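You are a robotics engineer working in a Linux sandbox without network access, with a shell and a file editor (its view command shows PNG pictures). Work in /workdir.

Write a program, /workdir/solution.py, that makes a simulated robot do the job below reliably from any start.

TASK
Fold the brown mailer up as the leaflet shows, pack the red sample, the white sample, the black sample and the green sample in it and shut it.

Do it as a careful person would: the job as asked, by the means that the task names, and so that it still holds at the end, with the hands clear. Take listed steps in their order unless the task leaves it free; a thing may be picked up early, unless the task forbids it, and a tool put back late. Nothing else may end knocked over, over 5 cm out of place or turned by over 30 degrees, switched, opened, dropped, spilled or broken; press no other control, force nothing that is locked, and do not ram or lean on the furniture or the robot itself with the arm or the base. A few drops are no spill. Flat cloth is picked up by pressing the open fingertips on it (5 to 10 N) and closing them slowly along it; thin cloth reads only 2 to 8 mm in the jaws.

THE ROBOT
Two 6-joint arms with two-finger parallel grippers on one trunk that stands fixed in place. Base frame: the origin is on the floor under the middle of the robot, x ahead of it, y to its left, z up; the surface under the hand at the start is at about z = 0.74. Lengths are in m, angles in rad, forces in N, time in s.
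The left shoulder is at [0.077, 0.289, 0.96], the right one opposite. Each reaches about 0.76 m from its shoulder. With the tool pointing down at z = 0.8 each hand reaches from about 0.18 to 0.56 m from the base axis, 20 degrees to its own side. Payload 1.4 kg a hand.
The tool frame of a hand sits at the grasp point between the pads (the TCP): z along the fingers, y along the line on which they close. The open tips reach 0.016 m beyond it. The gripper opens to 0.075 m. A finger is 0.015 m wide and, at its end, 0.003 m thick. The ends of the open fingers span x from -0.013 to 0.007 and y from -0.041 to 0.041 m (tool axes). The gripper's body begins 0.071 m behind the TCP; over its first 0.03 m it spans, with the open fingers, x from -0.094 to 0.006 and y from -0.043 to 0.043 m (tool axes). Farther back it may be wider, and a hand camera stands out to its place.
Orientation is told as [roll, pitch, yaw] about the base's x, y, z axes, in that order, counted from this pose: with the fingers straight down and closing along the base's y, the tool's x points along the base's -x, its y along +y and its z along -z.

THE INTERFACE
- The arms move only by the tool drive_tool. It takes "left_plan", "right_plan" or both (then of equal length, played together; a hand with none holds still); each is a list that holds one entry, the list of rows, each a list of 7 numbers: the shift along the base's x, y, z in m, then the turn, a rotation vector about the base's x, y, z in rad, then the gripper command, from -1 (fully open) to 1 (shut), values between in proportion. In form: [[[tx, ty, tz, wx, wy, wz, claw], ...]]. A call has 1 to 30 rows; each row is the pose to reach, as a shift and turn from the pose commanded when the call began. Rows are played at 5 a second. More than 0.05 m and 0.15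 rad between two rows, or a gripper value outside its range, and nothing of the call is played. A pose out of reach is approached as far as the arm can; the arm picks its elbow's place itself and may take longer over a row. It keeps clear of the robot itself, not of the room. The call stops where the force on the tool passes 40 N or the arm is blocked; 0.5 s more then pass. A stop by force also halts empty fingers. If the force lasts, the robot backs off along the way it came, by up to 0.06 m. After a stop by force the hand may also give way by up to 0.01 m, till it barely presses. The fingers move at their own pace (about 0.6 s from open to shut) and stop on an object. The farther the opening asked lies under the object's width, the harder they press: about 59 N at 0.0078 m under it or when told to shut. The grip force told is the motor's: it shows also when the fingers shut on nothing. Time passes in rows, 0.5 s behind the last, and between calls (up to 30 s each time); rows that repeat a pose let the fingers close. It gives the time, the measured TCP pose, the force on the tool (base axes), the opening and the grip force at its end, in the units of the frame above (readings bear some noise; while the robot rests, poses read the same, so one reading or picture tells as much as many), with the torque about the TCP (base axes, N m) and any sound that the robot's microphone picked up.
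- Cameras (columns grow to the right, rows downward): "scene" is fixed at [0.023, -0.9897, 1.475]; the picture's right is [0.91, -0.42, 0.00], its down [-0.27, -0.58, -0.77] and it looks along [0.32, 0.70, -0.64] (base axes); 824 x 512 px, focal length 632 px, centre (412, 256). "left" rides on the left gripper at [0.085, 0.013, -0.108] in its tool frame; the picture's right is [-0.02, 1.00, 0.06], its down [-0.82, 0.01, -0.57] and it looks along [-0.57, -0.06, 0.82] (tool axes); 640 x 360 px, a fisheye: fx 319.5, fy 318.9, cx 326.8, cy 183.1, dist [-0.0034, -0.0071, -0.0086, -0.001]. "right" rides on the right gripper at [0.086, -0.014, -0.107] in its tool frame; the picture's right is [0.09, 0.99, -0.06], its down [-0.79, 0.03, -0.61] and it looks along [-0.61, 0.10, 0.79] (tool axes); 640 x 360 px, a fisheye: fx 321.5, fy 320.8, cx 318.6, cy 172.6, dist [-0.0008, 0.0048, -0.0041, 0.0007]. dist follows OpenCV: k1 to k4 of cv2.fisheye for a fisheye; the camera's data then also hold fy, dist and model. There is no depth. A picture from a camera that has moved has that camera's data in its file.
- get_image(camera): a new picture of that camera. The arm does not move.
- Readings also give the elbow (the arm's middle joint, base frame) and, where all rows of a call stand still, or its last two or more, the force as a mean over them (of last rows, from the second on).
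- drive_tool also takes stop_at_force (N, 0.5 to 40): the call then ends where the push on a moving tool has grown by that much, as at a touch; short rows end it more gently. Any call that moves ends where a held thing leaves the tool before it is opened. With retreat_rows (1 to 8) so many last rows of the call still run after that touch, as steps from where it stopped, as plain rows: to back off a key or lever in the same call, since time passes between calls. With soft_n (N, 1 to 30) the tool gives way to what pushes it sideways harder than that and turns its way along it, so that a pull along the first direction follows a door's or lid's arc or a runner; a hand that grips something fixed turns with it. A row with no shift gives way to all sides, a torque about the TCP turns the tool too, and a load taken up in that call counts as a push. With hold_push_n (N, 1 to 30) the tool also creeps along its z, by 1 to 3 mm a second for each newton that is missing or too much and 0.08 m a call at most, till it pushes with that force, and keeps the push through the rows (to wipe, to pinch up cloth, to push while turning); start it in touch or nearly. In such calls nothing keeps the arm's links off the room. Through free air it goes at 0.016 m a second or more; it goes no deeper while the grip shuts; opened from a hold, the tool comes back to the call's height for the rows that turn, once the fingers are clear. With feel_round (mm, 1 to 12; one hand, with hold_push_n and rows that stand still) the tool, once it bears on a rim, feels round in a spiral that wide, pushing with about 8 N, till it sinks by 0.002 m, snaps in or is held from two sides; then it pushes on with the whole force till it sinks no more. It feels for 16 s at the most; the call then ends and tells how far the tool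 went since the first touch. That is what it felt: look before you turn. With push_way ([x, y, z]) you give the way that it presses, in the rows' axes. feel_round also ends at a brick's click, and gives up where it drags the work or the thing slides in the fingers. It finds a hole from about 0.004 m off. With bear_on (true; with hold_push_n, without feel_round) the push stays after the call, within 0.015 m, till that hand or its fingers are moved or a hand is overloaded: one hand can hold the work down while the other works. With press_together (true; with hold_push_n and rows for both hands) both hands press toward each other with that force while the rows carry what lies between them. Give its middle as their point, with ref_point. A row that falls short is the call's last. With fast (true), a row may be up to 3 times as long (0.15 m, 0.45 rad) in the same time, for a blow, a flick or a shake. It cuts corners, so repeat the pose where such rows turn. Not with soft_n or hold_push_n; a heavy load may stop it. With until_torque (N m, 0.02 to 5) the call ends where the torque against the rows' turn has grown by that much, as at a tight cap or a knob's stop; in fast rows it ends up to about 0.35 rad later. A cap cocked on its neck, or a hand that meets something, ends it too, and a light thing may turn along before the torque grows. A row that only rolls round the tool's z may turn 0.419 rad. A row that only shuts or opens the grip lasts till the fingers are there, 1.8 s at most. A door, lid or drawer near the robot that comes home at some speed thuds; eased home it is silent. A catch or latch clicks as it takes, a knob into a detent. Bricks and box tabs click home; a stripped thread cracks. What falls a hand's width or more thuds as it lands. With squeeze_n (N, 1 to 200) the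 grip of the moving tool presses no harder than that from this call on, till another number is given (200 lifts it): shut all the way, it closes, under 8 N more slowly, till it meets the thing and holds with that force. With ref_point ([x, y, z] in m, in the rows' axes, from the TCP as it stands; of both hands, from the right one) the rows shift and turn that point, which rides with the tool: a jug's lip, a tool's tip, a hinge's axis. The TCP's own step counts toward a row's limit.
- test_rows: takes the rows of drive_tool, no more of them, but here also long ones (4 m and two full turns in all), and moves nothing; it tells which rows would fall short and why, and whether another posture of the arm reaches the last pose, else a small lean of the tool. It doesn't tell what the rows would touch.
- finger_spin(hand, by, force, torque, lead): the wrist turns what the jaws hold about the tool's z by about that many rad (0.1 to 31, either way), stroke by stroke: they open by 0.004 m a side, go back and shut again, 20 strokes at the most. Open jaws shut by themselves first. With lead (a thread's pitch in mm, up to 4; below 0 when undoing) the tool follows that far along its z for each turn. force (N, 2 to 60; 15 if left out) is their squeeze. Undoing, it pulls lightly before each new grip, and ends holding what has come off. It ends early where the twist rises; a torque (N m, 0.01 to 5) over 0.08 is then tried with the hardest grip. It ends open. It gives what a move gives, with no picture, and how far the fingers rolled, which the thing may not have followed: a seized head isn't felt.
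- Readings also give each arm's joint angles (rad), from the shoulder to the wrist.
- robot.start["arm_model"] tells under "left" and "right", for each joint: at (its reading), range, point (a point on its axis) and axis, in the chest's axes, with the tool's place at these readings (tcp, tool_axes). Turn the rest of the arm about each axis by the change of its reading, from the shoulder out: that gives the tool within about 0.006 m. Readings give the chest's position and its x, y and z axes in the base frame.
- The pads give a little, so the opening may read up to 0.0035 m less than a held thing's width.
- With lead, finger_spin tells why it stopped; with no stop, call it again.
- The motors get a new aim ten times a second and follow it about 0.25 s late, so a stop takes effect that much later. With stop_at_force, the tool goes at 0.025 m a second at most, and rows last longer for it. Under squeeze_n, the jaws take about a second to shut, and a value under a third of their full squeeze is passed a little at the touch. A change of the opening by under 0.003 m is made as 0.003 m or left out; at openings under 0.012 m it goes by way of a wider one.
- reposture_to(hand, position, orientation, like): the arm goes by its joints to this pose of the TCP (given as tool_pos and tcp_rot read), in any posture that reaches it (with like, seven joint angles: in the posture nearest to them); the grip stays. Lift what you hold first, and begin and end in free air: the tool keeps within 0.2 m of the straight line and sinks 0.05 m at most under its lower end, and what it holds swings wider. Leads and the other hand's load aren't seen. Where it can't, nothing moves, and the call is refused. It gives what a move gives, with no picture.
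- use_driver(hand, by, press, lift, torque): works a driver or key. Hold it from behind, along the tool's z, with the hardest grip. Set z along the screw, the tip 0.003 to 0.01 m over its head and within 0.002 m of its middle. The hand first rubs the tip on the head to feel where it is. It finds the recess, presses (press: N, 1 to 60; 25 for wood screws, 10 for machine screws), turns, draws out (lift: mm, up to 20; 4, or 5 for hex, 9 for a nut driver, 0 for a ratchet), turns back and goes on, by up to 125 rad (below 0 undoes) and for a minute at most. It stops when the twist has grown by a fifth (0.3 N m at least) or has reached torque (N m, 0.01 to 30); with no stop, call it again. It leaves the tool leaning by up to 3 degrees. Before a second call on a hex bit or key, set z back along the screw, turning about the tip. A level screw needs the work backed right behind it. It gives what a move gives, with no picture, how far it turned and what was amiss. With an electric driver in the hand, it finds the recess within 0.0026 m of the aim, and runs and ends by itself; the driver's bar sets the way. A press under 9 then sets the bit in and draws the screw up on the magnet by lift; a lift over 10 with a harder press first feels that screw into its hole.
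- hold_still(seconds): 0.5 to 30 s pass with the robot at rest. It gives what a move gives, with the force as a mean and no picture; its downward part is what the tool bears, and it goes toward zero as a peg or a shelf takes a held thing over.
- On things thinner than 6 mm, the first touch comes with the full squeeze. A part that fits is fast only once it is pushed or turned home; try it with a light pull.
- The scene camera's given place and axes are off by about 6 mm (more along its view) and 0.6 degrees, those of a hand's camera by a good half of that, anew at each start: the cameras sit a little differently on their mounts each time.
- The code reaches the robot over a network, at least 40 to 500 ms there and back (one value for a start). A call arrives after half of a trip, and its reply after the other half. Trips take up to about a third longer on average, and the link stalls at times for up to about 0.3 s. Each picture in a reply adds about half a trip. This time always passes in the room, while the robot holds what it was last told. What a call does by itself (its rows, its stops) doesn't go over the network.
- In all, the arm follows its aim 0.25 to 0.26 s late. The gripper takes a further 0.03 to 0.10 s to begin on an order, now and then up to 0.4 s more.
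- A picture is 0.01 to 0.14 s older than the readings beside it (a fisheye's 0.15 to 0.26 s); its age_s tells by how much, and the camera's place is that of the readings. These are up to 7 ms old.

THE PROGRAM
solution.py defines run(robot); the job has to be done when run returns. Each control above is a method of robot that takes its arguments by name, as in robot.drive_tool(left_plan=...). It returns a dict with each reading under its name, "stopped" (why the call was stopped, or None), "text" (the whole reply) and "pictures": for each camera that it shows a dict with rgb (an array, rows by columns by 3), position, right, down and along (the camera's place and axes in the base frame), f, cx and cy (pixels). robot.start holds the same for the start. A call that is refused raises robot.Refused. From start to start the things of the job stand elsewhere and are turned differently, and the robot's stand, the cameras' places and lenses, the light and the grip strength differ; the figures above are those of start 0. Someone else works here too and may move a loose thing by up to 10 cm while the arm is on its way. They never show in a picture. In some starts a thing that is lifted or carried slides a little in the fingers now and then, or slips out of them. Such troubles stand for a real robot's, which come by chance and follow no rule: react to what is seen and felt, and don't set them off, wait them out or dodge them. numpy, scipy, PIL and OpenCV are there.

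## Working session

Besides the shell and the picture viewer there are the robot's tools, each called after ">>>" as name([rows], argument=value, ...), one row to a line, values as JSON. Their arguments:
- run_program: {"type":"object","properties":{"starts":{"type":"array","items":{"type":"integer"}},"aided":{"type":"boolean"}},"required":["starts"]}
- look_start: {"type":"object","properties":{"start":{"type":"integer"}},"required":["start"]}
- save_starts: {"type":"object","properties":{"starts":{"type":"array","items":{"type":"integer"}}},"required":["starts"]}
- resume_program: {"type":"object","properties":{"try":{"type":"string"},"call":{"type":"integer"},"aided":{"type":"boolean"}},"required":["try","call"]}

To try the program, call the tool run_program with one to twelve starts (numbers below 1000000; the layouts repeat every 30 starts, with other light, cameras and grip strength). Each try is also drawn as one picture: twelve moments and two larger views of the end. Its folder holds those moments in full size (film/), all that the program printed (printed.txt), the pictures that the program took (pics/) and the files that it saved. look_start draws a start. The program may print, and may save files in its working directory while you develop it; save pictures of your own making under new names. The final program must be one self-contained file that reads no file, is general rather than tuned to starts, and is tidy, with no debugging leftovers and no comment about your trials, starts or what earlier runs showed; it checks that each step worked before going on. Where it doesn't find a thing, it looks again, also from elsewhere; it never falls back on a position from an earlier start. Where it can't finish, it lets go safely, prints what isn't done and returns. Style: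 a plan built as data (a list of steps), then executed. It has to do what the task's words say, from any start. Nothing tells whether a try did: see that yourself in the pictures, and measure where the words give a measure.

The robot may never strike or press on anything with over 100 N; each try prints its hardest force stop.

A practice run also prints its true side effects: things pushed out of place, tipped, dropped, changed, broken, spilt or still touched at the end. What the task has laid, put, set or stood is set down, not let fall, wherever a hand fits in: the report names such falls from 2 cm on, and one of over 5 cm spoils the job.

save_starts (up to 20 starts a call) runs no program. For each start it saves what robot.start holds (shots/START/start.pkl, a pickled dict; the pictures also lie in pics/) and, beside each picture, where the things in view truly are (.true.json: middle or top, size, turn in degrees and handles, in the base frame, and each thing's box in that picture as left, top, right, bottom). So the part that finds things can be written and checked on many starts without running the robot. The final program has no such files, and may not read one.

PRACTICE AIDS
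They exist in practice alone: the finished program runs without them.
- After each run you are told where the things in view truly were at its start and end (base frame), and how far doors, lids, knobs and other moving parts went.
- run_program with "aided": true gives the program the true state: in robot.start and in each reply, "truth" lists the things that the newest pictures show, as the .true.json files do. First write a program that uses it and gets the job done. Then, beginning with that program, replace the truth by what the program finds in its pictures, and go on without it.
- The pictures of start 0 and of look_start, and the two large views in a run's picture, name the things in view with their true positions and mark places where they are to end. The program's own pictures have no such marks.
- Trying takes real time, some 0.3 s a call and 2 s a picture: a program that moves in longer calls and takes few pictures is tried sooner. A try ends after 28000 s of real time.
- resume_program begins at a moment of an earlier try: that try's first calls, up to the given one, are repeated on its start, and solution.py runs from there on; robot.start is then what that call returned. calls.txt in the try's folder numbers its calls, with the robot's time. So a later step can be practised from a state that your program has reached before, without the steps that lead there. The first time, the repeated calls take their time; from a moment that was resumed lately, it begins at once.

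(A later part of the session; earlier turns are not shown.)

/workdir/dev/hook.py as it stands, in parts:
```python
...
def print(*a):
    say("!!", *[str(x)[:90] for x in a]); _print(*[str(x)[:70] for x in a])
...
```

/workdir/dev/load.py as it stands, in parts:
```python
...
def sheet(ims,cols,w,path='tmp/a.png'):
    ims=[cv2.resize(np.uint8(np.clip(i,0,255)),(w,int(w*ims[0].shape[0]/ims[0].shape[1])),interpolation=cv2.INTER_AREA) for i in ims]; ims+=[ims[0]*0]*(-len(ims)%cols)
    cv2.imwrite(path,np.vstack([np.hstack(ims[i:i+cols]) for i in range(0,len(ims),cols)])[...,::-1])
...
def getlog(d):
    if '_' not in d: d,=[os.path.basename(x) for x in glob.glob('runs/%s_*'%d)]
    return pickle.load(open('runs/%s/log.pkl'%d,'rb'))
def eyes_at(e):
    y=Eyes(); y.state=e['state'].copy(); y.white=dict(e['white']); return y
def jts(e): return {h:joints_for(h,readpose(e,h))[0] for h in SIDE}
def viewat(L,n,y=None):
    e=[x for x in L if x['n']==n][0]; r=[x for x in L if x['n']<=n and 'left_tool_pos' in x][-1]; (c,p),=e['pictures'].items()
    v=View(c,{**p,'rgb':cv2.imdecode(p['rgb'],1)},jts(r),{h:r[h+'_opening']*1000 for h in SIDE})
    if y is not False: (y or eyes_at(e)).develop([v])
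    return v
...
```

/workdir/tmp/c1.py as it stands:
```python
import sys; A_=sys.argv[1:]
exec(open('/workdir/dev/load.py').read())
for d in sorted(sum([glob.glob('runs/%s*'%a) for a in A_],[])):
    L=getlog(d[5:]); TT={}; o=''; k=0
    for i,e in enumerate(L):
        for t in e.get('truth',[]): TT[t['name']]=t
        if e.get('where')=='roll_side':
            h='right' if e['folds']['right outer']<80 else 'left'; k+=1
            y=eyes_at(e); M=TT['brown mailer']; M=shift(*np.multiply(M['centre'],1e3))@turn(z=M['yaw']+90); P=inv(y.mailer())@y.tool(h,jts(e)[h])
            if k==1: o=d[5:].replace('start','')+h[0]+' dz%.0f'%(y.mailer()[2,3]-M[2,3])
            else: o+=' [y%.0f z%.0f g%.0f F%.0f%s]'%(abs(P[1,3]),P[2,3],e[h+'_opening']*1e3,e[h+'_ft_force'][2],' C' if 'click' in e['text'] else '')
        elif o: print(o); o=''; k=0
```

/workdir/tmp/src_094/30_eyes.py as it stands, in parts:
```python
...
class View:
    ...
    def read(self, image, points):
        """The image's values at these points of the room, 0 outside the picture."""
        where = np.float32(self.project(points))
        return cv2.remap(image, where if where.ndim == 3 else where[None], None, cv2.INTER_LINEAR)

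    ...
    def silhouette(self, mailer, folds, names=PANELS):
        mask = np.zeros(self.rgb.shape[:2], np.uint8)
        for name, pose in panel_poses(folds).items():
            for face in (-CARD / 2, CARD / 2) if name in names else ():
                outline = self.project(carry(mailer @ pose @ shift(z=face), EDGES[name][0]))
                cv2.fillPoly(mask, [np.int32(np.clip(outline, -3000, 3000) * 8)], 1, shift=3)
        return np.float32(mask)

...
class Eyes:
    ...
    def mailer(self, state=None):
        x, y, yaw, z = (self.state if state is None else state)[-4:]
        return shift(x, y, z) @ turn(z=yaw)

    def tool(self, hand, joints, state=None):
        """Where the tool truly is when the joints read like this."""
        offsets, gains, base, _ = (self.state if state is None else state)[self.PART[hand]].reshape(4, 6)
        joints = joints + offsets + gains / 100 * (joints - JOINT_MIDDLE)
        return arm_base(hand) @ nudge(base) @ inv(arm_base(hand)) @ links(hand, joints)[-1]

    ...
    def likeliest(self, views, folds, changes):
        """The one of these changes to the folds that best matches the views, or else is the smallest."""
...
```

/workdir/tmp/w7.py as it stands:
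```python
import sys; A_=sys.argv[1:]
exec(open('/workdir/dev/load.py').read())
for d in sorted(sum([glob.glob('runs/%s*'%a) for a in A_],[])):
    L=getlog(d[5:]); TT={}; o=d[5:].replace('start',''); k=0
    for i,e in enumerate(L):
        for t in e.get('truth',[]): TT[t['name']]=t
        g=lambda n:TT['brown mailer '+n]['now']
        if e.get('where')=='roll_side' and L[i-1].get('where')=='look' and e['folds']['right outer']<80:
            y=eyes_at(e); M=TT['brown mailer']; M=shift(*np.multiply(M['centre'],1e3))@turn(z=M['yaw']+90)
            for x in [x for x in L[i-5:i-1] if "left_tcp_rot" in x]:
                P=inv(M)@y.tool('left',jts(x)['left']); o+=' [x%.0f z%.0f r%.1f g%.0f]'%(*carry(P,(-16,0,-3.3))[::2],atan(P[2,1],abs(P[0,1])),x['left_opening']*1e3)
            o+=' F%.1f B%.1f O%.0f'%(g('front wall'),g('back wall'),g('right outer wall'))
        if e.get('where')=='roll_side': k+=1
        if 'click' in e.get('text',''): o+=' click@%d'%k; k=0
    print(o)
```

```bash
cd /workdir; cut -c1-250 runs/094_start135/out.txt | head -24; echo; grep -v "^#" runs/094_start129/out.txt | cut -c1-330 | head; python tmp/c1.py 094 | cut -c1-150
```

```text
#21 24s 0 find the mailer and the  | [282  -7  -8 751] err[-0.2 -1.5  0.2  1.1]
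#32 79s 1 move samples out of the  | [282  -7  -8 751] err[-0.2 -1.5  0.2  1.1]
#46 100s 2 slide the mailer between | [383  -2  -2 751] err[-1.3 -1.6 -0.4  1.1]
#64 127s 3 look at the mailer close | [383  -2  -2 751] err[-0.9 -1.5 -0.4  1.2]
#74 151s 4 fold the left front ear | [383  -2  -2 751] err[-0.9 -2.  -0.4  1.2] lfe90
#80 170s 5 fold the left back ear | [383  -2  -2 751] err[-0.9  0.   0.6  1.2] lbe90
   gauge left top 30 true 15.8
#86 182s 6 curl the left side | [383  -2  -2 751] err[-0.9  0.   0.6  1.2] lT16 lI7
   gauge right front ear 88 true 8.2
#97 209s 7 fold the right front ear | [383  -4  -3 751] err[-0.9 -5.6  1.5  1.2] rfe8
!! fold the right back ear: it does not look done
#121 268s 8 fold the right back ear | [384   4  -4 751] err[-1.  -2.2  0.3  1.2] lbe80 rbe89
#127 281s 9 curl the right side | [384   4  -4 751] err[-1.  -2.2  0.3  1.2] rT17 rI6
!! stand the walls up and lock the right side: the front ear is not in the fingers
   fit 0.66 [385.1   4.4  -3.7]
!! stand the walls up and lock the right side: the front ear is not in the fingers
   fit 0.65 [386.4   6.2  -3.9]
!! stand the walls up and lock the right side: the front ear is not in the fingers
   fit 0.67 [388.1   8.3  -4. ]
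!! stand the walls up and lock the right side: the front ear is not in the fingers
   fit 0.67 [389.1   7.8  -4. ]
!! stand the walls up and lock the right side: the front ear is not in the fingers
   fit 0.67 [390.1   8.6  -4.1]
!! stand the walls up and lock the right side: the front ear is not in the fingers

   fit 0.11 [390.3 143.6 -63.5]
   fit 0.04 [353.2  91.4  -6.7]
   gauge left top 30 true 17.7
   gauge right top 26 true 18.1
   #205 stopped in row 4 (right hand): the force on the tool passed its limit at 40 N (t
!! stand the walls up and lock the right side: stopped in row 4 (right hand): the force on th
!! stand the walls up and lock the right side: the right side has sprung back half rolled
!! stand the walls up and lock the right side: the right side has sprung back half rolled
!! stand the walls up and lock the right side: the right side has sprung back half rolled
!! stand the walls up and lock the right side: the right side has sprung back half rolled
094_124r dz0 [y91 z21 g35 F4] [y102 z24 g8 F3] [y103 z21 g9 F18 C] [y101 z20 g13 F17]
094_124l dz0 [y90 z20 g34 F13] [y101 z23 g8 F2] [y101 z21 g9 F20 C] [y100 z20 g13 F22]
094_125r dz2 [y91 z20 g35 F10] [y101 z23 g8 F6] [y101 z19 g9 F18] [y100 z18 g13 F18 C]
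094_125l dz2 [y91 z21 g34 F10] [y101 z24 g8 F3] [y102 z22 g9 F19 C] [y101 z21 g13 F17]
094_126r dz0 [y90 z20 g34 F12] [y101 z22 g8 F4] [y102 z19 g9 F20 C] [y100 z19 g13 F18]
094_126l dz0 [y92 z22 g32 F8] [y101 z24 g8 F9] [y100 z21 g9 F18] [y99 z20 g13 F20 C]
094_127r dz0 [y91 z21 g33 F7] [y100 z24 g9 F2] [y102 z21 g9 F18 C] [y101 z21 g13 F19]
094_127l dz0 [y90 z21 g34 F14] [y101 z24 g8 F7] [y101 z21 g9 F19 C] [y99 z20 g13 F18]
094_128r dz1 [y92 z20 g33 F13] [y103 z23 g8 F3] [y103 z20 g9 F19 C] [y102 z18 g13 F20]
094_128l dz1 [y91 z21 g33 F10] [y101 z24 g9 F6] [y102 z22 g9 F21 C] [y100 z21 g13 F22]
094_129r dz3 [y86 z56 g42 F1]
094_130r dz-1 [y94 z21 g32 F10] [y102 z23 g8 F5] [y104 z21 g9 F20 C] [y103 z21 g13 F24]
094_130l dz-1 [y89 z22 g34 F10] [y100 z24 g8 F5] [y101 z22 g9 F21 C] [y100 z21 g13 F22]
094_131r dz1 [y91 z19 g33 F8] [y101 z22 g8 F4] [y101 z18 g9 F18] [y100 z17 g13 F18 C]
094_131l dz1 [y90 z21 g33 F13] [y100 z23 g8 F4] [y102 z22 g9 F22 C] [y100 z21 g13 F20]
094_132r dz1 [y90 z22 g34 F9] [y101 z24 g9 F8] [y101 z22 g9 F20 C] [y100 z21 g13 F20]
094_132l dz1 [y91 z20 g34 F8] [y102 z23 g8 F7] [y103 z19 g9 F20 C] [y101 z19 g13 F23]
094_133r dz3 [y93 z19 g33 F8] [y104 z23 g8 F5] [y102 z17 g9 F20 C] [y101 z16 g13 F20]
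094_133l dz3 [y89 z21 g34 F13] [y100 z23 g8 F3] [y101 z21 g9 F19 C] [y99 z20 g13 F19]
094_134r dz1 [y91 z20 g34 F6] [y102 z23 g8 F4] [y102 z19 g9 F17 C] [y101 z19 g13 F15]
094_134l dz1 [y88 z21 g34 F12] [y99 z23 g8 F6] [y100 z21 g9 F21 C] [y99 z20 g13 F20]
```

```bash
cd /workdir; cut -c1-200 runs/094_start129/out.txt | head -20; python - <<'E'
exec(open('/workdir/dev/load.py').read())
L=getlog('094_start129')
for e in L:
    if e['n'] in (204,205): print(e['n'],e['text'][:900])
L=getlog('094_start135')
print([(e['n'],e.get('where'),list(e['pictures'])[0][0] if e['call']=='get_image' else '') for e in L if 84<e['n']<122])
E
python tmp/w7.py 094 | cut -c1-100; dev/tr 094_start135 86 121 | cut -c1-170
```

```text
#21 32s 0 find the mailer and the  | [ 504   98 -151  744] err[-1.1 -2.4 -0.7  2.5]
#54 143s 1 move samples out of the  | [ 504   98 -151  744] err[-1.1 -2.4 -0.7  2.5]
   fit 0.11 [390.3 143.6 -63.5]
   fit 0.04 [353.2  91.4  -6.7]
#110 256s 2 slide the mailer between | [388  29   1 744] err[-0.9 -0.8 -0.4  2.5]
#128 291s 3 look at the mailer close | [389  29   1 744] err[-0.  -0.8 -0.5  2.8]
#138 319s 4 fold the left front ear | [388  29   1 744] err[-1.7  0.  -0.4  2.8] lfe90
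#144 339s 5 fold the left back ear | [388  29   1 744] err[-1.7  0.  -0.4  2.8] lbe90
   gauge left top 30 true 17.7
#150 354s 6 curl the left side | [388  29   1 744] err[-1.7  0.  -0.4  2.8] lT18 lI6
#161 384s 7 fold the right front ear | [388  28   1 744] err[-1.9 -2.1 -0.1  2.8] rfe90
#167 405s 8 fold the right back ear | [388  28   1 744] err[-1.9 -3.1 -0.1  2.8] rbe90
   gauge right top 26 true 18.1
#173 420s 9 curl the right side | [388  28   1 744] err[-1.9 -3.1 -0.1  2.8] rT18 rI6
   #205 stopped in row 4 (right hand): the force on the tool passed its limit at 40 N (t
!! stand the walls up and lock the right side: stopped in row 4 (right hand): the force on th
!! stand the walls up and lock the right side: the right side has sprung back half rolled
!! stand the walls up and lock the right side: the right side has sprung back half rolled
!! stand the walls up and lock the right side: the right side has sprung back half rolled
!! stand the walls up and lock the right side: the right side has sprung back half rolled
204 time_s: 532.9
left_tool_pos: [0.38, 0.1166, 0.8137]
left_tcp_rot: [-0.025, 0.761, 1.583]
left_ft_force: [-2.3, -0.7, 21.3]
left_moment: [0.28, -0.1, -0.06]
left_opening: 0.0618
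left_grip_force: 0.1
left_joint angles: [0.117, 0.56, 0.0, 2.211, 0.213, 0.822, 1.773]
left_elbow: [0.219, 0.281, 1.1839]
right_tool_pos: [0.3732, -0.047, 0.8323]
right_tcp_rot: [0.077, -0.539, -0.047]
right_ft_force: [-3.3, -2.3, 1.6]
right_moment: [0.05, -0.03, 0.01]
right_opening: 0.073
right_grip_force: 0.3
right_joint angles: [0.74, 0.38, 0.0, 2.025, 0.284, 1.885, 0.695]
right_elbow: [0.147, -0.22, 1.2049]
right joints allow a turn about the tool's z of: [1.396, -2.793]
chest position: [-0.0004, -0.0001, 0.9599]
chest axes: [[1.0, 0.0, 0.0003], [0.0, 1.0, 0.0001], [-0.0003, -0.0001, 1.0]]
205 time_s: 534.6
left_tool_pos: [0.3827, 0.1105, 0.8262]
left_tcp_rot: [-0.064, 0.818, 1.541]
left_ft_force: [-0.7, 0.3, 0.3]
left_moment: [-0.05, -0.04, -0.04]
left_opening: 0.0624
left_grip_force: 0.0
left_joint angles: [0.119, 0.552, 0.0, 2.208, 0.197, 0.766, 1.766]
left_elbow: [0.2169, 0.2809, 1.185]
right_tool_pos: [0.3756, -0.0398, 0.8057]
right_tcp_rot: [0.089, -0.557, -0.052]
right_ft_force: [0.0, 0.0, 1.3]
right_moment: [-0.01, -0.01, 0.03]
right_opening: 0.0422
right_grip_force: 1.1
right_joint angles: [0.752, 0.454, 0.0, 2.053, 0.166, 1.894, 0.702]
right_elbow: [0.1589, -0.2071, 1.1969]
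right joints allow a turn about the tool's z of: [1.222, -2.793]
chest position: [-0.0001, 0.0, 0.9599]
chest axes: [[1.0, 0.0, 0.0], [0.0, 1.0, 0.0], [0.0, 0.0, 1.0]]
stops so far: 1, the hardest at 40 N
stopped in row 4 (right hand): the force on the tool passed its limit at 40 N (the readings a
[(85, 'look', 'l'), (86, 'look', 's'), (87, 'visit', ''), (88, 'visit', ''), (89, 'pin_blank', ''), (90, 'look', 'r'), (91, 'look', 's'), (92, 'fold_ear', ''), (93, 'fold_ear', ''), (94, 'fold_ear', ''), (95, 'visit', ''), (96, 'look', 'r'), (97, 'look', 's'), (98, 'fold_ear', ''), (99, 'fold_ear', ''), (100, 'fold_ear', ''), (101, 'visit', ''), (102, 'look', 'r'), (103, 'look', 's'), (104, 'let_go', ''), (105, 'let_go', ''), (106, 'let_go', ''), (107, 'visit', ''), (108, 'visit', ''), (109, 'visit', ''), (110, 'look', 'r'), (111, 'look', 's'), (112, 'visit', ''), (113, 'pin_blank', ''), (114, 'look', 'r'), (115, 'look', 's'), (116, 'fold_ear', ''), (117, 'fold_ear', ''), (118, 'fold_ear', ''), (119, 'visit', ''), (120, 'look', 'r'), (121, 'look', 's')]
094_124 [x5 z62 r-2.3 g66] [x6 z61 r-1.8 g62] [x6 z61 r-1.8 g62] F91.6 B87.5 O90 click@4 click@5
094_125 [x4 z63 r-2.5 g66] [x4 z61 r-1.9 g62] [x4 z61 r-1.9 g62] F91.9 B87.4 O90 click@5 click@4
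094_126 [x-3 z61 r-1.3 g66] [x-5 z59 r-0.2 g62] [x-5 z59 r0.1 g61] F92.1 B89.3 O90 click@4 click@6
094_127 [x1 z61 r-1.8 g66] [x-1 z59 r-0.7 g62] [x-1 z59 r-0.5 g61] F92.0 B88.7 O90 click@4 click@5
094_128 [x-2 z63 r-1.0 g66] [x-2 z62 r-0.4 g62] [x-2 z62 r-0.3 g62] F91.9 B88.9 O90 click@4 click@5
094_129 [x-3 z64 r-1.4 g66] [x-3 z62 r-0.9 g62] [x-4 z62 r-0.4 g62] F89.4 B86.4 O90
094_130 [x1 z61 r-1.3 g66] [x1 z59 r-0.8 g62] [x1 z59 r-0.8 g61] F92.1 B90.5 O90 click@4 click@5
094_131 [x-0 z63 r-2.1 g66] [x-1 z62 r-1.1 g62] [x-1 z61 r-1.2 g62] F91.7 B87.6 O90 click@5 click@4
094_132 [x4 z61 r-1.5 g66] [x2 z59 r-0.5 g63] [x1 z58 r-0.2 g62] F92.1 B90.6 O90 click@4 click@5
094_133 [x0 z64 r-2.4 g66] [x0 z63 r-1.7 g62] [x0 z63 r-1.4 g62] F90.8 B85.9 O90 click@4 click@5
094_134 [x4 z63 r-2.1 g66] [x4 z61 r-1.6 g63] [x4 z61 r-1.5 g62] F92.1 B88.8 O90 click@4 click@5
094_135

87 visit R 1,-30,63 g0  |
88 visit R -71,-125,167 g75  |
89 pin_blank L -4,35,-4 g0 F-1,-2,22  |
92 fold_ear R -90,-150,55 g0  | rfe6
93 fold_ear R -89,-171,11 g0  |
94 fold_ear L -3,39,-3 g0 F0,1,24 R -90,-91,77 g0  | M(384,2,750,-4,0)
95 visit R -70,-123,172 g74  |
98 fold_ear R 82,-118,27 g0  |
99 fold_ear R 83,-171,15 g0  |
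100 fold_ear R 82,-92,76 g0  |
101 visit R -71,-123,170 g75  |
104 let_go L 2,30,9 g30  | M(385,5,750,-4,0)
105 let_go L -2,83,113 g30  | lbe80
106 let_go L -1,83,113 g30 R -87,-122,281 g75  |
107 visit L -135,268,178 g75  |
108 visit R -113,-273,178 g75  |
109 visit R -70,-123,170 g75  |
112 visit  |
113 pin_blank L -6,33,-3 g0 F0,0,23  |
116 fold_ear L -7,25,-3 g0 F0,-1,20 R 84,-144,34 g0 F-4,-5,3  | rbe36
117 fold_ear L -7,25,-3 g0 F0,1,24 R 82,-172,11 g0  | rbe14
118 fold_ear R 80,-91,76 g0  | rbe90
119 visit R -71,-125,169 g75  |
```

```bash
cd /workdir; cat > tmp/v3.py <<'E'
import sys; A_=sys.argv[1:]
exec(open('/workdir/dev/load.py').read())
ims=[]
for a in A_:
    r,ns=a.split(':'); L=getlog(r)
    for n in map(int,ns.split(',')):
        e=[x for x in L if x['n']==n][0]; y=eyes_at(e); v=viewat(L,n,y); im=np.uint8(np.clip(v.rgb,0,255)).copy()
        cs,_=cv2.findContours(np.uint8(v.silhouette(y.mailer(),e['folds'])),cv2.RETR_LIST,cv2.CHAIN_APPROX_NONE); cv2.drawContours(im,cs,-1,(255,0,0),1)
        ims+=[cv2.resize(im,(640,360)),cv2.resize(np.dstack([v.card*127+127]*3),(640,360))]
    print(y.white)
sheet(ims,2,560)
E
python tmp/v3.py 094_start135:96,97,85
```

```text
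{'scene': array([181. , 172.6, 171.8], dtype=float32), 'left': array([170.8, 158.3, 162.5], dtype=float32), 'right': array([189.2, 188.4, 167.4], dtype=float32)}
```

View /workdir/tmp/a.png

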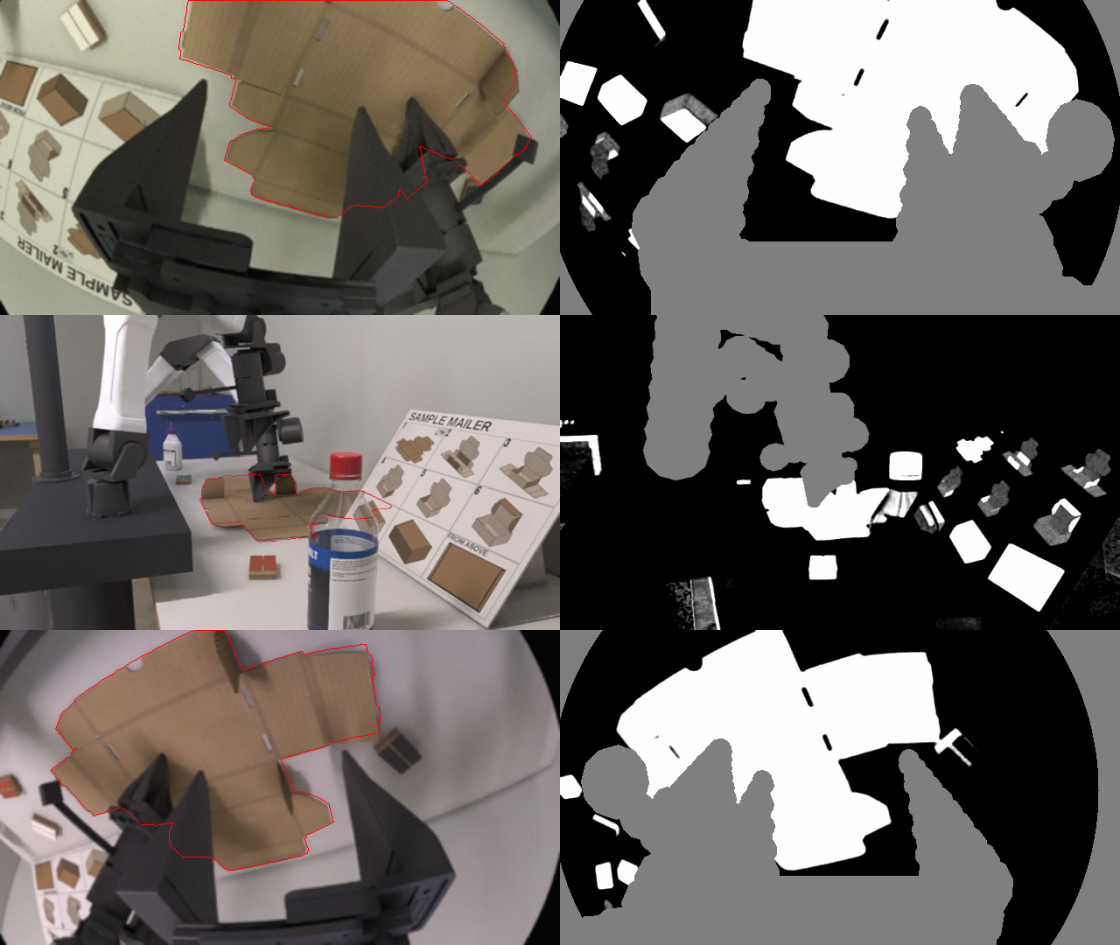

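```bash
cd /workdir; cat > tmp/g1.py <<'E'
import sys; A_=sys.argv[1:]
exec(open('/workdir/dev/load.py').read())
L=getlog('094_start129'); print([e['text'][880:] for e in L if e['n']==205])
Z=[];C=[];R=[]
for d in sorted(sum([glob.glob('runs/%s*'%a) for a in A_],[])):
    L=getlog(d[5:])
    for i,e in enumerate(L):
        if e['call']=='get_image' and L[i-1].get('where')=='visit' and L[i-2].get('where') in('fold_ear','curl_side') and L[i+1]['call']=='get_image':
            y=eyes_at(e); V=[viewat(L,e['n']+k,y) for k in (0,1)]; h=V[0].camera
            if L[i-2]['where']=='fold_ear' and e['folds'][h+' back ear']<50: continue
            g=y.likeliest(V,{**e['folds'],h+' top':8},[{h+' top':a} for a in range(0,31,2)])[h+' top']
            (Z if L[i-2]['where']=='fold_ear' else C).append(g)
        if e.get('where')=='roll_side' and L[i-1].get('where')!='roll_side':
            h='right' if e['folds']['right outer']<80 else 'left'; y=eyes_at(e); P=inv(y.mailer())@y.tool(h,jts(e)[h]); R.append('%s%s %.0f,%.0f,%.0f'%(d[-3:],h[0],P[0,3],abs(P[1,3]),P[2,3]))
print('flat',sorted(Z)); print('curled',sorted(C)); print(R)
E
python tmp/g1.py 092 094
```

```text
['40 N (the readings are from after the stop); the commanded pose is now the measured one']
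flat [0, 0, 0, 0, 0, 0, 0, 0, 0, 0, 0, 0, 0, 0, 0, 0, 0, 0, 0, 0, 0, 0, 0, 0, 0, 0, 0, 0, 0, 0, 0, 0, 0, 0, 0, 0, 0, 0, 0, 0, 2, 2, 2, 2, 2, 2, 2, 2, 2]
curled [16, 18, 20, 20, 20, 20, 20, 22, 22, 22, 22, 22, 22, 22, 22, 22, 22, 22, 22, 22, 22, 22, 24, 24, 24, 24, 24, 24, 24, 24, 24, 24, 26, 26, 26, 26, 26, 26, 26, 26, 26, 28, 28, 28, 30, 30, 30, 30]
['112r -12,93,81', '112l -13,91,81', '113r -12,92,85', '113l -12,91,83', '114r -12,91,83', '114l -13,94,81', '115r -12,90,84', '115l -12,90,82', '116r -12,92,83', '116l -12,93,83', '117r -11,92,85', '117l -12,92,83', '118r -12,91,84', '118l -13,93,83', '119r -12,93,82', '119l -13,93,81', '120r -13,91,81', '120l -12,93,83', '121r -13,90,83', '121l -12,94,82', '122r -13,90,84', '122l -12,95,80', '123r -13,92,83', '123l -14,92,82', '124r -12,89,83', '124l -12,94,81', '125r -13,92,83', '125l -12,94,81', '126r -13,92,81', '126l -13,94,82', '127r -12,93,84', '127l -14,92,82', '128r -12,92,83', '128l -11,92,82', '129r -12,92,83', '130r -10,91,83', '130l -12,90,83', '131r -13,92,84', '131l -13,93,83', '132r -11,91,82', '132l -13,94,82', '133r -13,90,83', '133l -13,91,81', '134r -13,93,84', '134l -13,92,82']
```

```bash
cd /workdir; cat dev/hook.py | head -70; grep -n "^ *205" runs/094_start129/calls.txt | cut -c1-900
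```

```text
# ================================================================ development hook
import pickle as _pk, base64 as _b64, time as _time, zlib as _z, traceback as _tb
np.set_printoptions(precision=1, suppress=True, linewidth=200)
_OUT = []
def say(*a):
    _OUT.append(" ".join(map(str, a))); open("out.txt", "w").write("\n".join(_OUT) + "\n")
_print = print
def print(*a):
    say("!!", *[str(x)[:90] for x in a]); _print(*[str(x)[:70] for x in a])
_ABBR = {"front wall": "F", "back wall": "B", "lid": "LID", "tuck flap": "TK"}
for _h in SIDE:
    for _k, _v in (("lid wing", "W"), ("front ear", "fe"), ("back ear", "be"), ("outer wall", "O"), ("wall top", "T"), ("inner wall", "I")):
        _ABBR[f"{_h} {_k}"] = _h[0] + _v
class _Spy:
    def __init__(s, robot):
        s.r, s.start, s.Refused, s.n, s.T, s.age, s.log, s.t = robot, robot.start, robot.Refused, _N0, {}, {}, [], 0; s.note("start", {**robot.start, "text": ""})
    def note(s, name, d):
        for t in d.get("truth", []): s.T[t["name"]] = t; s.age[t["name"]] = s.n
        s.t = d.get("time_s", s.t)
        e = {k: v for k, v in d.items() if k not in ("pictures", "arm_model")}; e["n"] = s.n; e["call"] = name
        e["where"] = " ".join([f.name for f in _tb.extract_stack() if "solution" in f.filename and f.name not in ("note", "g", "play", "move", "go", "view", "run", "carry_out", "<listcomp>", "<dictcomp>")][-1:])
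        e["pictures"] = {c: {**p, "rgb": cv2.imencode(".jpg", np.uint8(p["rgb"]), [1, 97, cv2.IMWRITE_JPEG_SAMPLING_FACTOR, cv2.IMWRITE_JPEG_SAMPLING_FACTOR_444])[1]} for c, p in (d.get("pictures") or {}).items()}
        j = getattr(s, "job", None)
        if j: e.update(state=j.eyes.state.copy(), folds=dict(j.folds), white=dict(j.eyes.white))
        s.log.append(e)
        for line in d.get("text", "").split("\n"):
            if re.search("heard|leant|out of reach|stopped in", line): say("   #%d" % s.n, line[:80])
    def __getattr__(s, name):
        f = getattr(s.r, name)
        def g(**k):
            d = f(**k); s.n += 1; s.note(name, d); return d
        return g
def _true(job, name="brown mailer"):
    t = job.hands.robot.T.get(name)
    return None if t is None else np.r_[np.multiply(t["centre"][:2], 1000), wrap(t["yaw"] + 90 * (name == "brown mailer")), t["centre"][2] * 1000]
def _status(job, tag):
    r = job.hands.robot; t = _true(job); o = "#%d %.0fs %s | %s" % (r.n, r.t, tag, np.int32(np.round(job.eyes.state[-4:])))
    if t is not None and r.n - r.age["brown mailer"] < 4: d = job.eyes.state[-4:] - t; d[2] = wrap(d[2]); o += " err%s" % d
    A = {a: round(r.T["brown mailer " + k]["now"]) for k, a in _ABBR.items() if r.n - r.age.get("brown mailer " + k, -9) < 4}
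    o += "".join(" %s%d" % (a, v) for a, v in A.items() if abs(v - _SEEN.get(a, 0)) > 2)
    _SEEN.update({a: v for a, v in A.items() if abs(v - _SEEN.get(a, 0)) > 2}); say(o)
_SEEN = {}
def peek(job, tag, cameras=("scene",)):
    for c in cameras: job.hands.robot.get_image(camera=c)
    _status(job, "  ." + tag + " g%.0f/%.0f" % (job.hands.gap("left"), job.hands.gap("right")))
def _wrap(cls, name, after):
    f = getattr(cls, name)
    def g(self, *a, **k):
        out = f(self, *a, **k); after(self, out, *a, **k); return out
    setattr(cls, name, g)
def _after_spy(job, out, views, colour, *a, **k):
    t = _true(job, colour + " sample"); s = job.samples.get(colour)
    if not out or t is None or norm(s[:2] - t[:2]) > 8 or abs(wrap(s[2] - t[2], 180)) > 5: say("   spy", colour, out, s, "true", t)
def _after_fit(eyes, out, *a, **k):
    if out < 0.7: say("   fit %.2f" % out, eyes.spot)
def _after_gauge(job, out, views, name, *a, **k):
    key = {"front": "front wall", "back": "back wall", "flap": "tuck flap"}.get(name, name.replace("outer", "outer wall").replace("top", "wall top").replace("inner", "inner wall").replace("wing", "lid wing"))
    t = job.hands.robot.T.get("brown mailer " + key)
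    if t is None or abs(t["now"] - out) > 6: say("   gauge", name, out, "true", t and t["now"])
_wrap(Job, "spy", _after_spy); _wrap(Eyes, "fit", _after_fit); _wrap(Job, "gauge", _after_gauge)
def _freeze(job):
    d = {k: v for k, v in vars(job).items() if k not in ("eyes", "hands", "table")}
    h = {k: v for k, v in vars(job.hands).items() if k not in ("robot", "eyes", "reading")}; h["aims"] = {k: tuple(v) for k, v in h["aims"].items()}
    t = job.table and {k: np.float16(v) if k == "distances" else v for k, v in vars(job.table).items() if k != "bare"}
    return _pk.dumps((d, vars(job.eyes), h, t))
def _thaw(job, blob):
    d, e, h, t = _pk.loads(blob); vars(job).update(d); vars(job.eyes).update(e); job.hands.move({k: [Aim(*v)] for k, v in h["aims"].items()})
    if t: job.table = Table.__new__(Table); vars(job.table).update(t); job.table.distances = np.float64(job.table.distances)
205:205 534.6 s drive_tool
```

```bash
cd /workdir; sed -n '71,100p' dev/hook.py; sed -n '1,45p' src/40_hands.py | tail -n 28; sed -n '/    def start_afresh/,/    def move/p' src/40_hands.py
```

```text
_STATES = {}
def mark(job, index):
    _STATES[job.hands.robot.n] = index, _freeze(job)
class _Halt(BaseException): pass
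_Job0, _plan0, _carry0, _run0 = Job, make_plan, carry_out, run
def Job(robot):
    job = robot.job = _Job0(robot)
    if _BLOB: _thaw(job, _z.decompress(_b64.b64decode(_BLOB)))
    return job
def make_plan():
    return _plan0()[_FIRST:_LAST]
def carry_out(job, step):
    names = [s.name for s in _plan0()]; index = names.index(step.name) if step.name in names else -1
    mark(job, index); ok = _carry0(job, step); _status(job, "%d %s" % (index, step.name[:24])); mark(job, index + 1); return ok
def run(robot):
    spy = _Spy.__new__(_Spy); spy.job = None; spy.__init__(robot); t0 = _time.time()
    try: _run0(spy)
    except _Halt: say("halt")
    except Exception: say(_tb.format_exc()[-900:])
    say("real %.0fs cpu %.0fs" % (_time.time() - t0, _time.process_time()))
    _pk.dump(spy.log, open("log.pkl", "wb")); _pk.dump(_STATES, open("states.pkl", "wb"))
    return turn(y=-forward) @ turn(x=-inward) @ turn(z=spin)


def aim(place, attitude=np.eye(4), gap=0, point=TIP, force=(0, 0, 0), torque=(0, 0, 0), contact=None):
    """The hand with this point of it at the place, exerting a force there (or at contact) and a torque."""
    pose = shift(*place) @ attitude @ DOWN @ shift(*np.negative(point))
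    lever = pose[:3, :3] @ (contact or point)
    return Aim(pose, gap, np.r_[force, np.cross(lever, force) + torque])


def placed(frame, goal, side=1):
    """An aim, given in this frame and mirrored if side is -1, in the room."""
    mirror = np.diag([1, side, 1, 1])
    axes = (frame @ mirror)[:3, :3]
    return Aim(frame @ mirror @ goal.pose @ mirror, goal.gap, np.r_[axes @ goal.wrench[:3], side * axes @ goal.wrench[3:]])


def blend(first, second, share):
    return Aim(between(first.pose, second.pose, share), *(a + (b - a) * share for a, b in zip(first[1:], second[1:])))


def strides(first, second, longest, widest):
    step = change(first, second)
    return max(norm(step[:3]) / longest, norm(step[3:]) / widest)


class Hands:
    """Moves the tools to their true aims. The joints are springs, so a force is made by aiming beyond."""
    def start_afresh(self, hand, gap):
        """Command the pose that the hand has, so that the pose from which the next rows count is known."""
        with suppress(self.robot.Refused):
            self.robot.reposture_to(hand=hand, position=list(self.reading[f"{hand}_tool_pos"]),
                                    orientation=list(self.reading[f"{hand}_tcp_rot"]),
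                                    like=list(self.reading[f"{hand}_joint angles"]))
        self.sent[hand] = links(hand, self.joints(hand))[-1]
        self.aims[hand] = Aim(self.pose(hand), gap, np.zeros(6))
        self.drift[hand] = self.joints(hand), np.zeros(6)

    def view(self, camera):
        picture = self.robot.get_image(camera=camera)["pictures"][camera]
        return View(camera, picture, {hand: self.joints(hand) for hand in SIDE}, {hand: self.gap(hand) for hand in SIDE})

    def swing(self, hand, goal, start=None):
        """The way to an aim on which all joints turn evenly."""
        start = start or self.aims[hand]
        first, last = (self.eyes.joints(hand, end.pose)[0] for end in (start, goal))
        count = int(strides(start.pose, goal.pose, 80, 13) + abs(last - first)[5] / 60) + 1
        return [blend(start, goal, share)._replace(pose=self.eyes.tool(hand, first + (last - first) * share))
                for share in np.arange(1, count) / count] + [goal]

    def move(self, paths, speed=150, wait=0, squeeze=None):
```

```bash
cd /workdir && wc -l src/*.py && cat src/60_fold.py
```

```text
  102 src/00_head.py
   85 src/10_arm.py
   73 src/20_mailer.py
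  295 src/30_eyes.py
  151 src/35_table.py
  162 src/40_hands.py
  157 src/50_job.py
  176 src/55_carry.py
  124 src/57_slide.py
  279 src/60_fold.py
  134 src/70_lid.py
   44 src/80_plan.py
 1782 total
# ---------------------------------------------------------------- folding the box

EAR_AT = {"front": -90, "back": 82}


def pin(place, attitude, force):
    return [aim((*place, z), attitude, force=(0, 0, -push)) for z, push in ((80, 0), (8, 0), (2, 0), (2, force))]


def pin_blank(job, hand):
    """Hold the blank down with this hand, unless it does so already, and see where it lies."""
    if job.hands.aims[hand].wrench[2] > -20:
        job.visit(LOOKOUT, hands=[OTHER[hand]])
        job.go(hand, pin((0, 30), tilt(25), 24))
        job.locate(job.look([OTHER[hand], "scene"]), lying_flat(job))


def lying_flat(job):
    return [name for name, pose in panel_poses(job.folds).items() if np.allclose(pose, np.eye(4))]


def round_crease(x, y, z, angle, radius, inward, push=0, down=0, rise=0, lean=0, gap=0, point=(2, -3, 16)):
    """A fingertip on a circle about a crease that runs along x, pushing toward the crease."""
    return aim((x, y + radius * cos(angle), z + radius * sin(angle) + rise), tilt(inward, lean), gap, point,
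               (0, -push * cos(angle), -down - push * sin(angle)))


def pry(at, length, inward, follow, top, rise):
    """Push on a flat panel's cut edge, and lift it by friction while the finger tips along with it."""
    path = [at(0, length + 7, inward, rise=height) for height in (60, 25, 10, 3)]
    for out, push, down in ((6, 0, 2), (0, 5, 2.5), (0, 2, 6), (0, 6, 5)):
        path += [at(0, length + out, inward, push, down)] * 3
    path += [at(0, length, inward, 6, 1), at(2, length, inward, 6)]
    return path + [at(angle, length, inward - follow * angle, 6, rise=rise * min(1, angle / 30))
                   for angle in np.linspace(7, top, 6)]


def fold_ear(job, hand, end):
    """Pry an ear off the table, slide under it and fold it right over, so that it springs back to upright."""
    pin_blank(job, OTHER[hand])
    x = EAR_AT[end]
    edge = partial(round_crease, x, 100, -CARD / 2, lean=4 * (end == "back"))

    def under(angle, radius=44, down=0, point=(2, -3, 16)):
        return round_crease(x, 100, 0, angle, radius, np.interp(angle, (30, 110), (45, 0)), 0, down, 0, x / 8, 0, point)

    job.go(hand, pry(edge, 60, 3, 0.46, 50, 0) + [edge(50, 73, -20), edge(25, 76, 20), under(7, 74, point=(2, 3, 16))])
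    job.go(hand, [under(5, 66), under(6, 58), under(8, 50), under(17, 47),
                  *map(under, (35, 60, 85, 110, 135, 152, 161, 166, 169)), under(171, down=1.5), under(172, down=3.5),
                  *[under(174, down=6)] * 3, *map(under, (160, 135, 110)), under(100, 80)])
    job.folds[f"{hand} {end} ear"] = 88


def ear_stands(job, hand, end):
    job.visit(LOOKOUT, hands=[hand])
    return job.gauge(job.look([hand, "scene"]), f"{hand} {end} ear", 0, 104, 8) > 60


def curl_side(job, hand):
    """Bend the end of a side up a little, so that a finger can get under it later."""
    pin_blank(job, OTHER[hand])
    edge = partial(round_crease, -30, 168, -CARD / 2, gap=WIDEST, point=(2, WIDEST / 2, 16))
    job.go(hand, pry(edge, 66, 6, 0.6, 62, 8), wait=1)
    job.go(hand, [edge(62, 80, -31, rise=8), edge(40, 96, 0, rise=40)])
    job.folds[f"{hand} top"] = 8


def side_curls(job, hand):
    job.visit(LOOKOUT, hands=[hand])
    return job.gauge(job.look([hand, "scene"]), f"{hand} top", 0, 30, 2) > 8


def on_ear(end, wall, lean, gap=0, rise=0, ear=88, down=0, torque=0):
    """The fingers on an upright ear of the front or back wall, by which they turn that wall."""
    way, reach, height = (1, 48, 35) if end == "back" else (-1, 28, 42)
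    bend = turn(y=-way * wall) @ turn(x=ear - 90)
    return aim(carry(shift(64 * way, 100) @ bend, (reach * way, 0, height)), bend @ tilt(0, lean), gap, (0, 0, 4 + rise),
               (0, 0, -down), (0, -way * torque, 0))


# The hand's lean against the wall, the angle to bend the wall to, and the seconds there.
FRONT_STROKES = [(10, 40, 2), (38, 68, 2), (60, 88, 8)]
HOLDING_LEAN = -35
HOLDING_ANGLE = 85  # of the back wall; if it leans inward, the side catches on the lid's wing


def kept(end, angle, seconds):
    """The angle that a wall keeps after it was held at this one. The lid weighs on the back wall."""
    return (angle - (8 if end == "front" else 20)) * np.interp(seconds, (2, 8), (0.58, 0.63))


def ear_pose(job, end, wall, lean):
    return placed(job.eyes.mailer(), on_ear(end, wall, lean), SIDE["right"]).pose


def joint_margin(job, end, wall, lean):
    return job.eyes.joints("right", ear_pose(job, end, wall, lean))[1]


def back_lean(job):
    """The least lean against the back wall with which the hand reaches its ear."""
    wall = job.folds["back"]
    stretch = sum(joint_margin(job, "back", wall, more - wall) < 4 for more in range(-3, 20))
    return max(stretch - 3 - wall, HOLDING_LEAN)


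def lift_wall(job, end, lean, top, seconds):
    start = job.folds[end]
    at = partial(on_ear, end, lean=lean)
    ear = 76 if end == "back" else 72
    job.go("right", [on_ear(end, start, lean + 7 * (end == "back"), 30, 45), at(start, gap=30)] + [at(start)] * 3)
    job.holds_card("right", f"{end} ear")
    job.go("right", [at(start + (top - start) * share, ear=88 + (ear - 88) * min(1, 1.5 * share), down=3, torque=220)
                     for share in np.linspace(0.1, 1, 5)], wait=seconds)


def crease_wall(job, end, lean, top, seconds):
    lift_wall(job, end, lean, top, seconds)
    rest = job.folds[end] = kept(end, top, seconds)
    at = partial(on_ear, end, rest, lean)
    job.go("right", [on_ear(end, (top + rest) / 2, lean, ear=82), at(), at(30), at(30), at(30, 30)])


def crease_walls(job):
    """Bend the front and back walls up by their right ears, in strokes that the arm has room for."""
    job.go("right", [aim((-90, 120, 120), gap=30)])
    for lean, top, seconds in FRONT_STROKES:
        if job.folds["front"] < kept("front", top, seconds) - 8:
            poses = [ear_pose(job, "front", job.folds["front"], lean - less) for less in range(15)]
            lean -= sum(job.eyes.before_trunk("right", pose, 30) < -2 for pose in poses)
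            top -= sum(joint_margin(job, "front", top - less, lean) < 4 for less in range(10))
            crease_wall(job, "front", lean, top, seconds)
    for _ in range(4):
        lean = back_lean(job)
        if lean > HOLDING_LEAN + 1:
            crease_wall(job, "back", lean, min(62 - lean, 86), 3)


def on_ears(wall, rise=0, push=0, down=0):
    """The slanting edge of one open finger on the front ear."""
    place = carry(shift(-64, 100, rise) @ turn(y=wall), (-58, 0, 26))
    return aim(place, tilt(42, 0, 90), 66, (-16, 36.5, -3.3), (push, 0, -down))


def across_ears(gap):
    """The slanting edges of both fingers on the ears of the upright walls, which follow the gap by friction."""
    return aim((0, 100, 58), tilt(42, 0, 90), gap, (-16, 0, -3.3), (0, 0, -20))


def stand_walls(job):
    """Stand both walls up, and leave the left hand holding them by their ears."""
    lean = back_lean(job)
    lift_wall(job, "back", lean, HOLDING_ANGLE, 0)
    back = partial(on_ear, "back", HOLDING_ANGLE, lean)
    job.go("right", [back(ear=76, down=12, torque=220)])
    job.go("left", [aim((-12, 8, z), tilt(22, 24)) for z in (2, 100)] + [aim((-40, 100, 120), tilt(30, 0, 45), 66)])
    for push in (4, 5, 6):
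        job.go("left", [on_ears(55, 35)], wait=0.2)
        slant = job.gauge(job.look(["left"]), "front", 36, 60, 1) - 1
        job.go("left", [on_ears(slant, 12), on_ears(slant, 5), on_ears(slant, 2), on_ears(slant + 1, 0, push / 2, 3),
                        on_ears(slant + 4, 0, push, 6), on_ears(slant + 16, 0, push, 9), on_ears(78, 0, push - 1, 11),
                        on_ears(86, 0, 1.5, 13), on_ears(90, 0, 0, 14)], wait=0.4)
        if norm(job.hands.shortfall("left")[:2]) < 12:
            break
        job.go("left", [on_ears(80), on_ears(70, 35)])
    else:
        raise Trouble("the front wall does not come up")
    job.go("left", [across_ears(66), across_ears(62)], wait=0.4)
    job.go("right", [back(ear=80), back(ear=95), back(ear=92), back(30, ear=92), back(30, ear=92), back(30, 50, ear=92),
                     aim((-8, 200, 125), tilt(20, 30))])
    job.folds.update(front=90, back=90)
    views = job.look(["left"])
    for end in EAR_AT:
        need(job.gauge(views, end, 30, 90, 20) > 80, f"the {end} wall has sprung back")


def astride(gap, z, y=99.7, down=0, x=22):
    """The fingers on both faces of a side. They slant, so that the palm meets its top as they near the floor."""
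    return aim((x, y, z), tilt(0, 44), gap, force=(0, 0, -down), contact=(6, 0, -50))


def pushing(y, z, inward, lean, gap=0, force=(0, 0, 0)):
    """The tip of the inner finger at a place beside or over a side."""
    return aim((-8, y, z), tilt(inward) @ tilt(0, lean), gap, (2, -gap / 2 - 2, 15), force)


def raising(angle, radius, *rest):
    return pushing(103 + radius * cos(angle) + 2 * sin(angle), radius * sin(angle) - 2 * cos(angle), *rest)


def rolling(angle, radius, gap, push=2):
    return pushing(98 + radius * cos(angle) + 2 * sin(angle), 65 + radius * sin(angle) - 2 * cos(angle), 0, 27, gap,
                   (0, -push * sin(angle), push * cos(angle)))


def side_folds(hand, *angles):
    return {f"{hand} {part}": angle for part, angle in zip(("outer", "top", "inner"), angles)}


def roll_side(job, hand):
    """Raise a side, roll it over the ears, pinch it flat and press its tabs home."""
    path = [pushing(*row, 10) for row in ((244, 110, 12), (243, 18, 12), (242, 10, 14), (240, 7, 16), (230, 7, 22),
                                          (220, 7, 26))]
    path += [raising(*row) for row in ((18.5, 113, 28, 10), (40, 105, 32, 20), (65, 98, 25, 27, 20),
                                       (80, 102, 15, 27, 45), (92, 106, 8, 27, 70))]
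    job.go(hand, path + [rolling(115, 42, 75), rolling(140, 42, 75), rolling(160, 42, 75), rolling(180, 44, 72)])
    job.go(hand, [rolling(200, 46, 65), rolling(220, 48, 52), rolling(235, 52, 42, 0),
                  astride(36, 16, 88, 2), astride(34, 10, 90, 5)], wait=0.4)
    job.hands.heard = ""
    for press in (14, 16, 18, 18, 18):
        job.go(hand, [astride(0, 11, down=2)], wait=1)
        if 5 < job.hands.gap(hand) < 16:
            job.go(hand, [astride(0, 11, down=2)] * 4 + [astride(0, 7, down=6), astride(0, 7, down=press)], wait=0.8,
                   squeeze=7)
            job.go(hand, [astride(13, 7, down=press)], wait=0.8)  # the tabs spring inward to their slots
            if "click" in job.hands.heard:
                break
        job.go(hand, [astride(13, 9), *[astride(22, 9, 95)] * 2, astride(22, 9, 95, 5)], wait=0.4, squeeze=FULL_SQUEEZE)
    else:
        job.go(hand, [rolling(*row, 0) for row in ((235, 52, 42), (220, 48, 52), (200, 46, 65), (180, 44, 75), (130, 60, 75))])
        raise Trouble(f"the tabs of the {hand} side have not clicked home")
    job.folds.update(side_folds(hand, 90, 90, 90))
    leave_side(job, hand)


def leave_side(job, hand):
    job.go(hand, [astride(13, 8, down=2), *[astride(30, 8, 97)] * 2, astride(30, 85, 97)], squeeze=FULL_SQUEEZE)


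def lock_first_side(job):
    need(job.folds["right inner"] < 45, "the right side has sprung back half rolled")
    job.visit(LOOKOUT)
    job.go("left", pin((-12, 8), tilt(22, 24), 15))
    crease_walls(job)
    stand_walls(job)
    roll_side(job, "right")
    job.go("left", [on_ears(90), on_ears(90, 30), aim((-20, 180, 120), tilt(22, 10, 45))])


def lock_second_side(job):
    need(job.folds["left inner"] < 45, "the left side has sprung back half rolled")
    if abs(job.eyes.spot[2]) > 9:
        berth_box(job, 2)
    job.go("right", [astride(36, 90), astride(36, 20), astride(36, 12), astride(0, 12)], wait=0.8, squeeze=SQUEEZE)
    job.go("right", [astride(0, 7, down=6), astride(0, 7, down=13)])
    job.hands.squeeze = FULL_SQUEEZE
    roll_side(job, "left")
    leave_side(job, "right")


def side_stands(hand, job):
    """Tell a locked side from one that lies flat or has sprung half open; the walls spring back with the first."""
    slants = grid((0, 18, 35, 51), (0, 20, 32, 44)) if hand == "right" else [(90, 90)]
    loose = [{**side_folds(hand, *angles), "front": front, "back": back}
             for angles in ((0, 16, 6), (12, 18, 28), (14, 34, 64), (48, 38, 62)) for front, back in slants]
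    job.inspect(loose + [{**side_folds(hand, 90, 90, 90), "front": 90, "back": 90}])
    return job.folds[f"{hand} outer"] > 80


def at_berth(job, leeway):
    return all(abs(job.eyes.spot - job.berth) < leeway * np.array([5, 10, 2.5]))


def berth_box(job, leeway=1):
    """Take the box by a side and slide it to where both hands reach its lid."""
    at = partial(astride, x=-14)
    for _ in range(4):
        if at_berth(job, leeway):
            return
        hand = "left" if job.eyes.spot[1] + job.berth[1] > 0 and job.folds["left outer"] > 80 else "right"
        job.visit(HOME, np.eye(4), [OTHER[hand]])
        job.go(hand, [at(40, 100), at(40, 38), at(0, 38)], wait=0.8, squeeze=SQUEEZE)
        job.eyes.state[Eyes.SPOT] = job.berth
        job.go(hand, [at(0, 39)], speed=60, wait=0.2)
        job.go(hand, [at(40, 38)] * 3 + [at(40, 100)], squeeze=FULL_SQUEEZE)
        job.inspect()
    raise Trouble("the box does not follow the hand")
```

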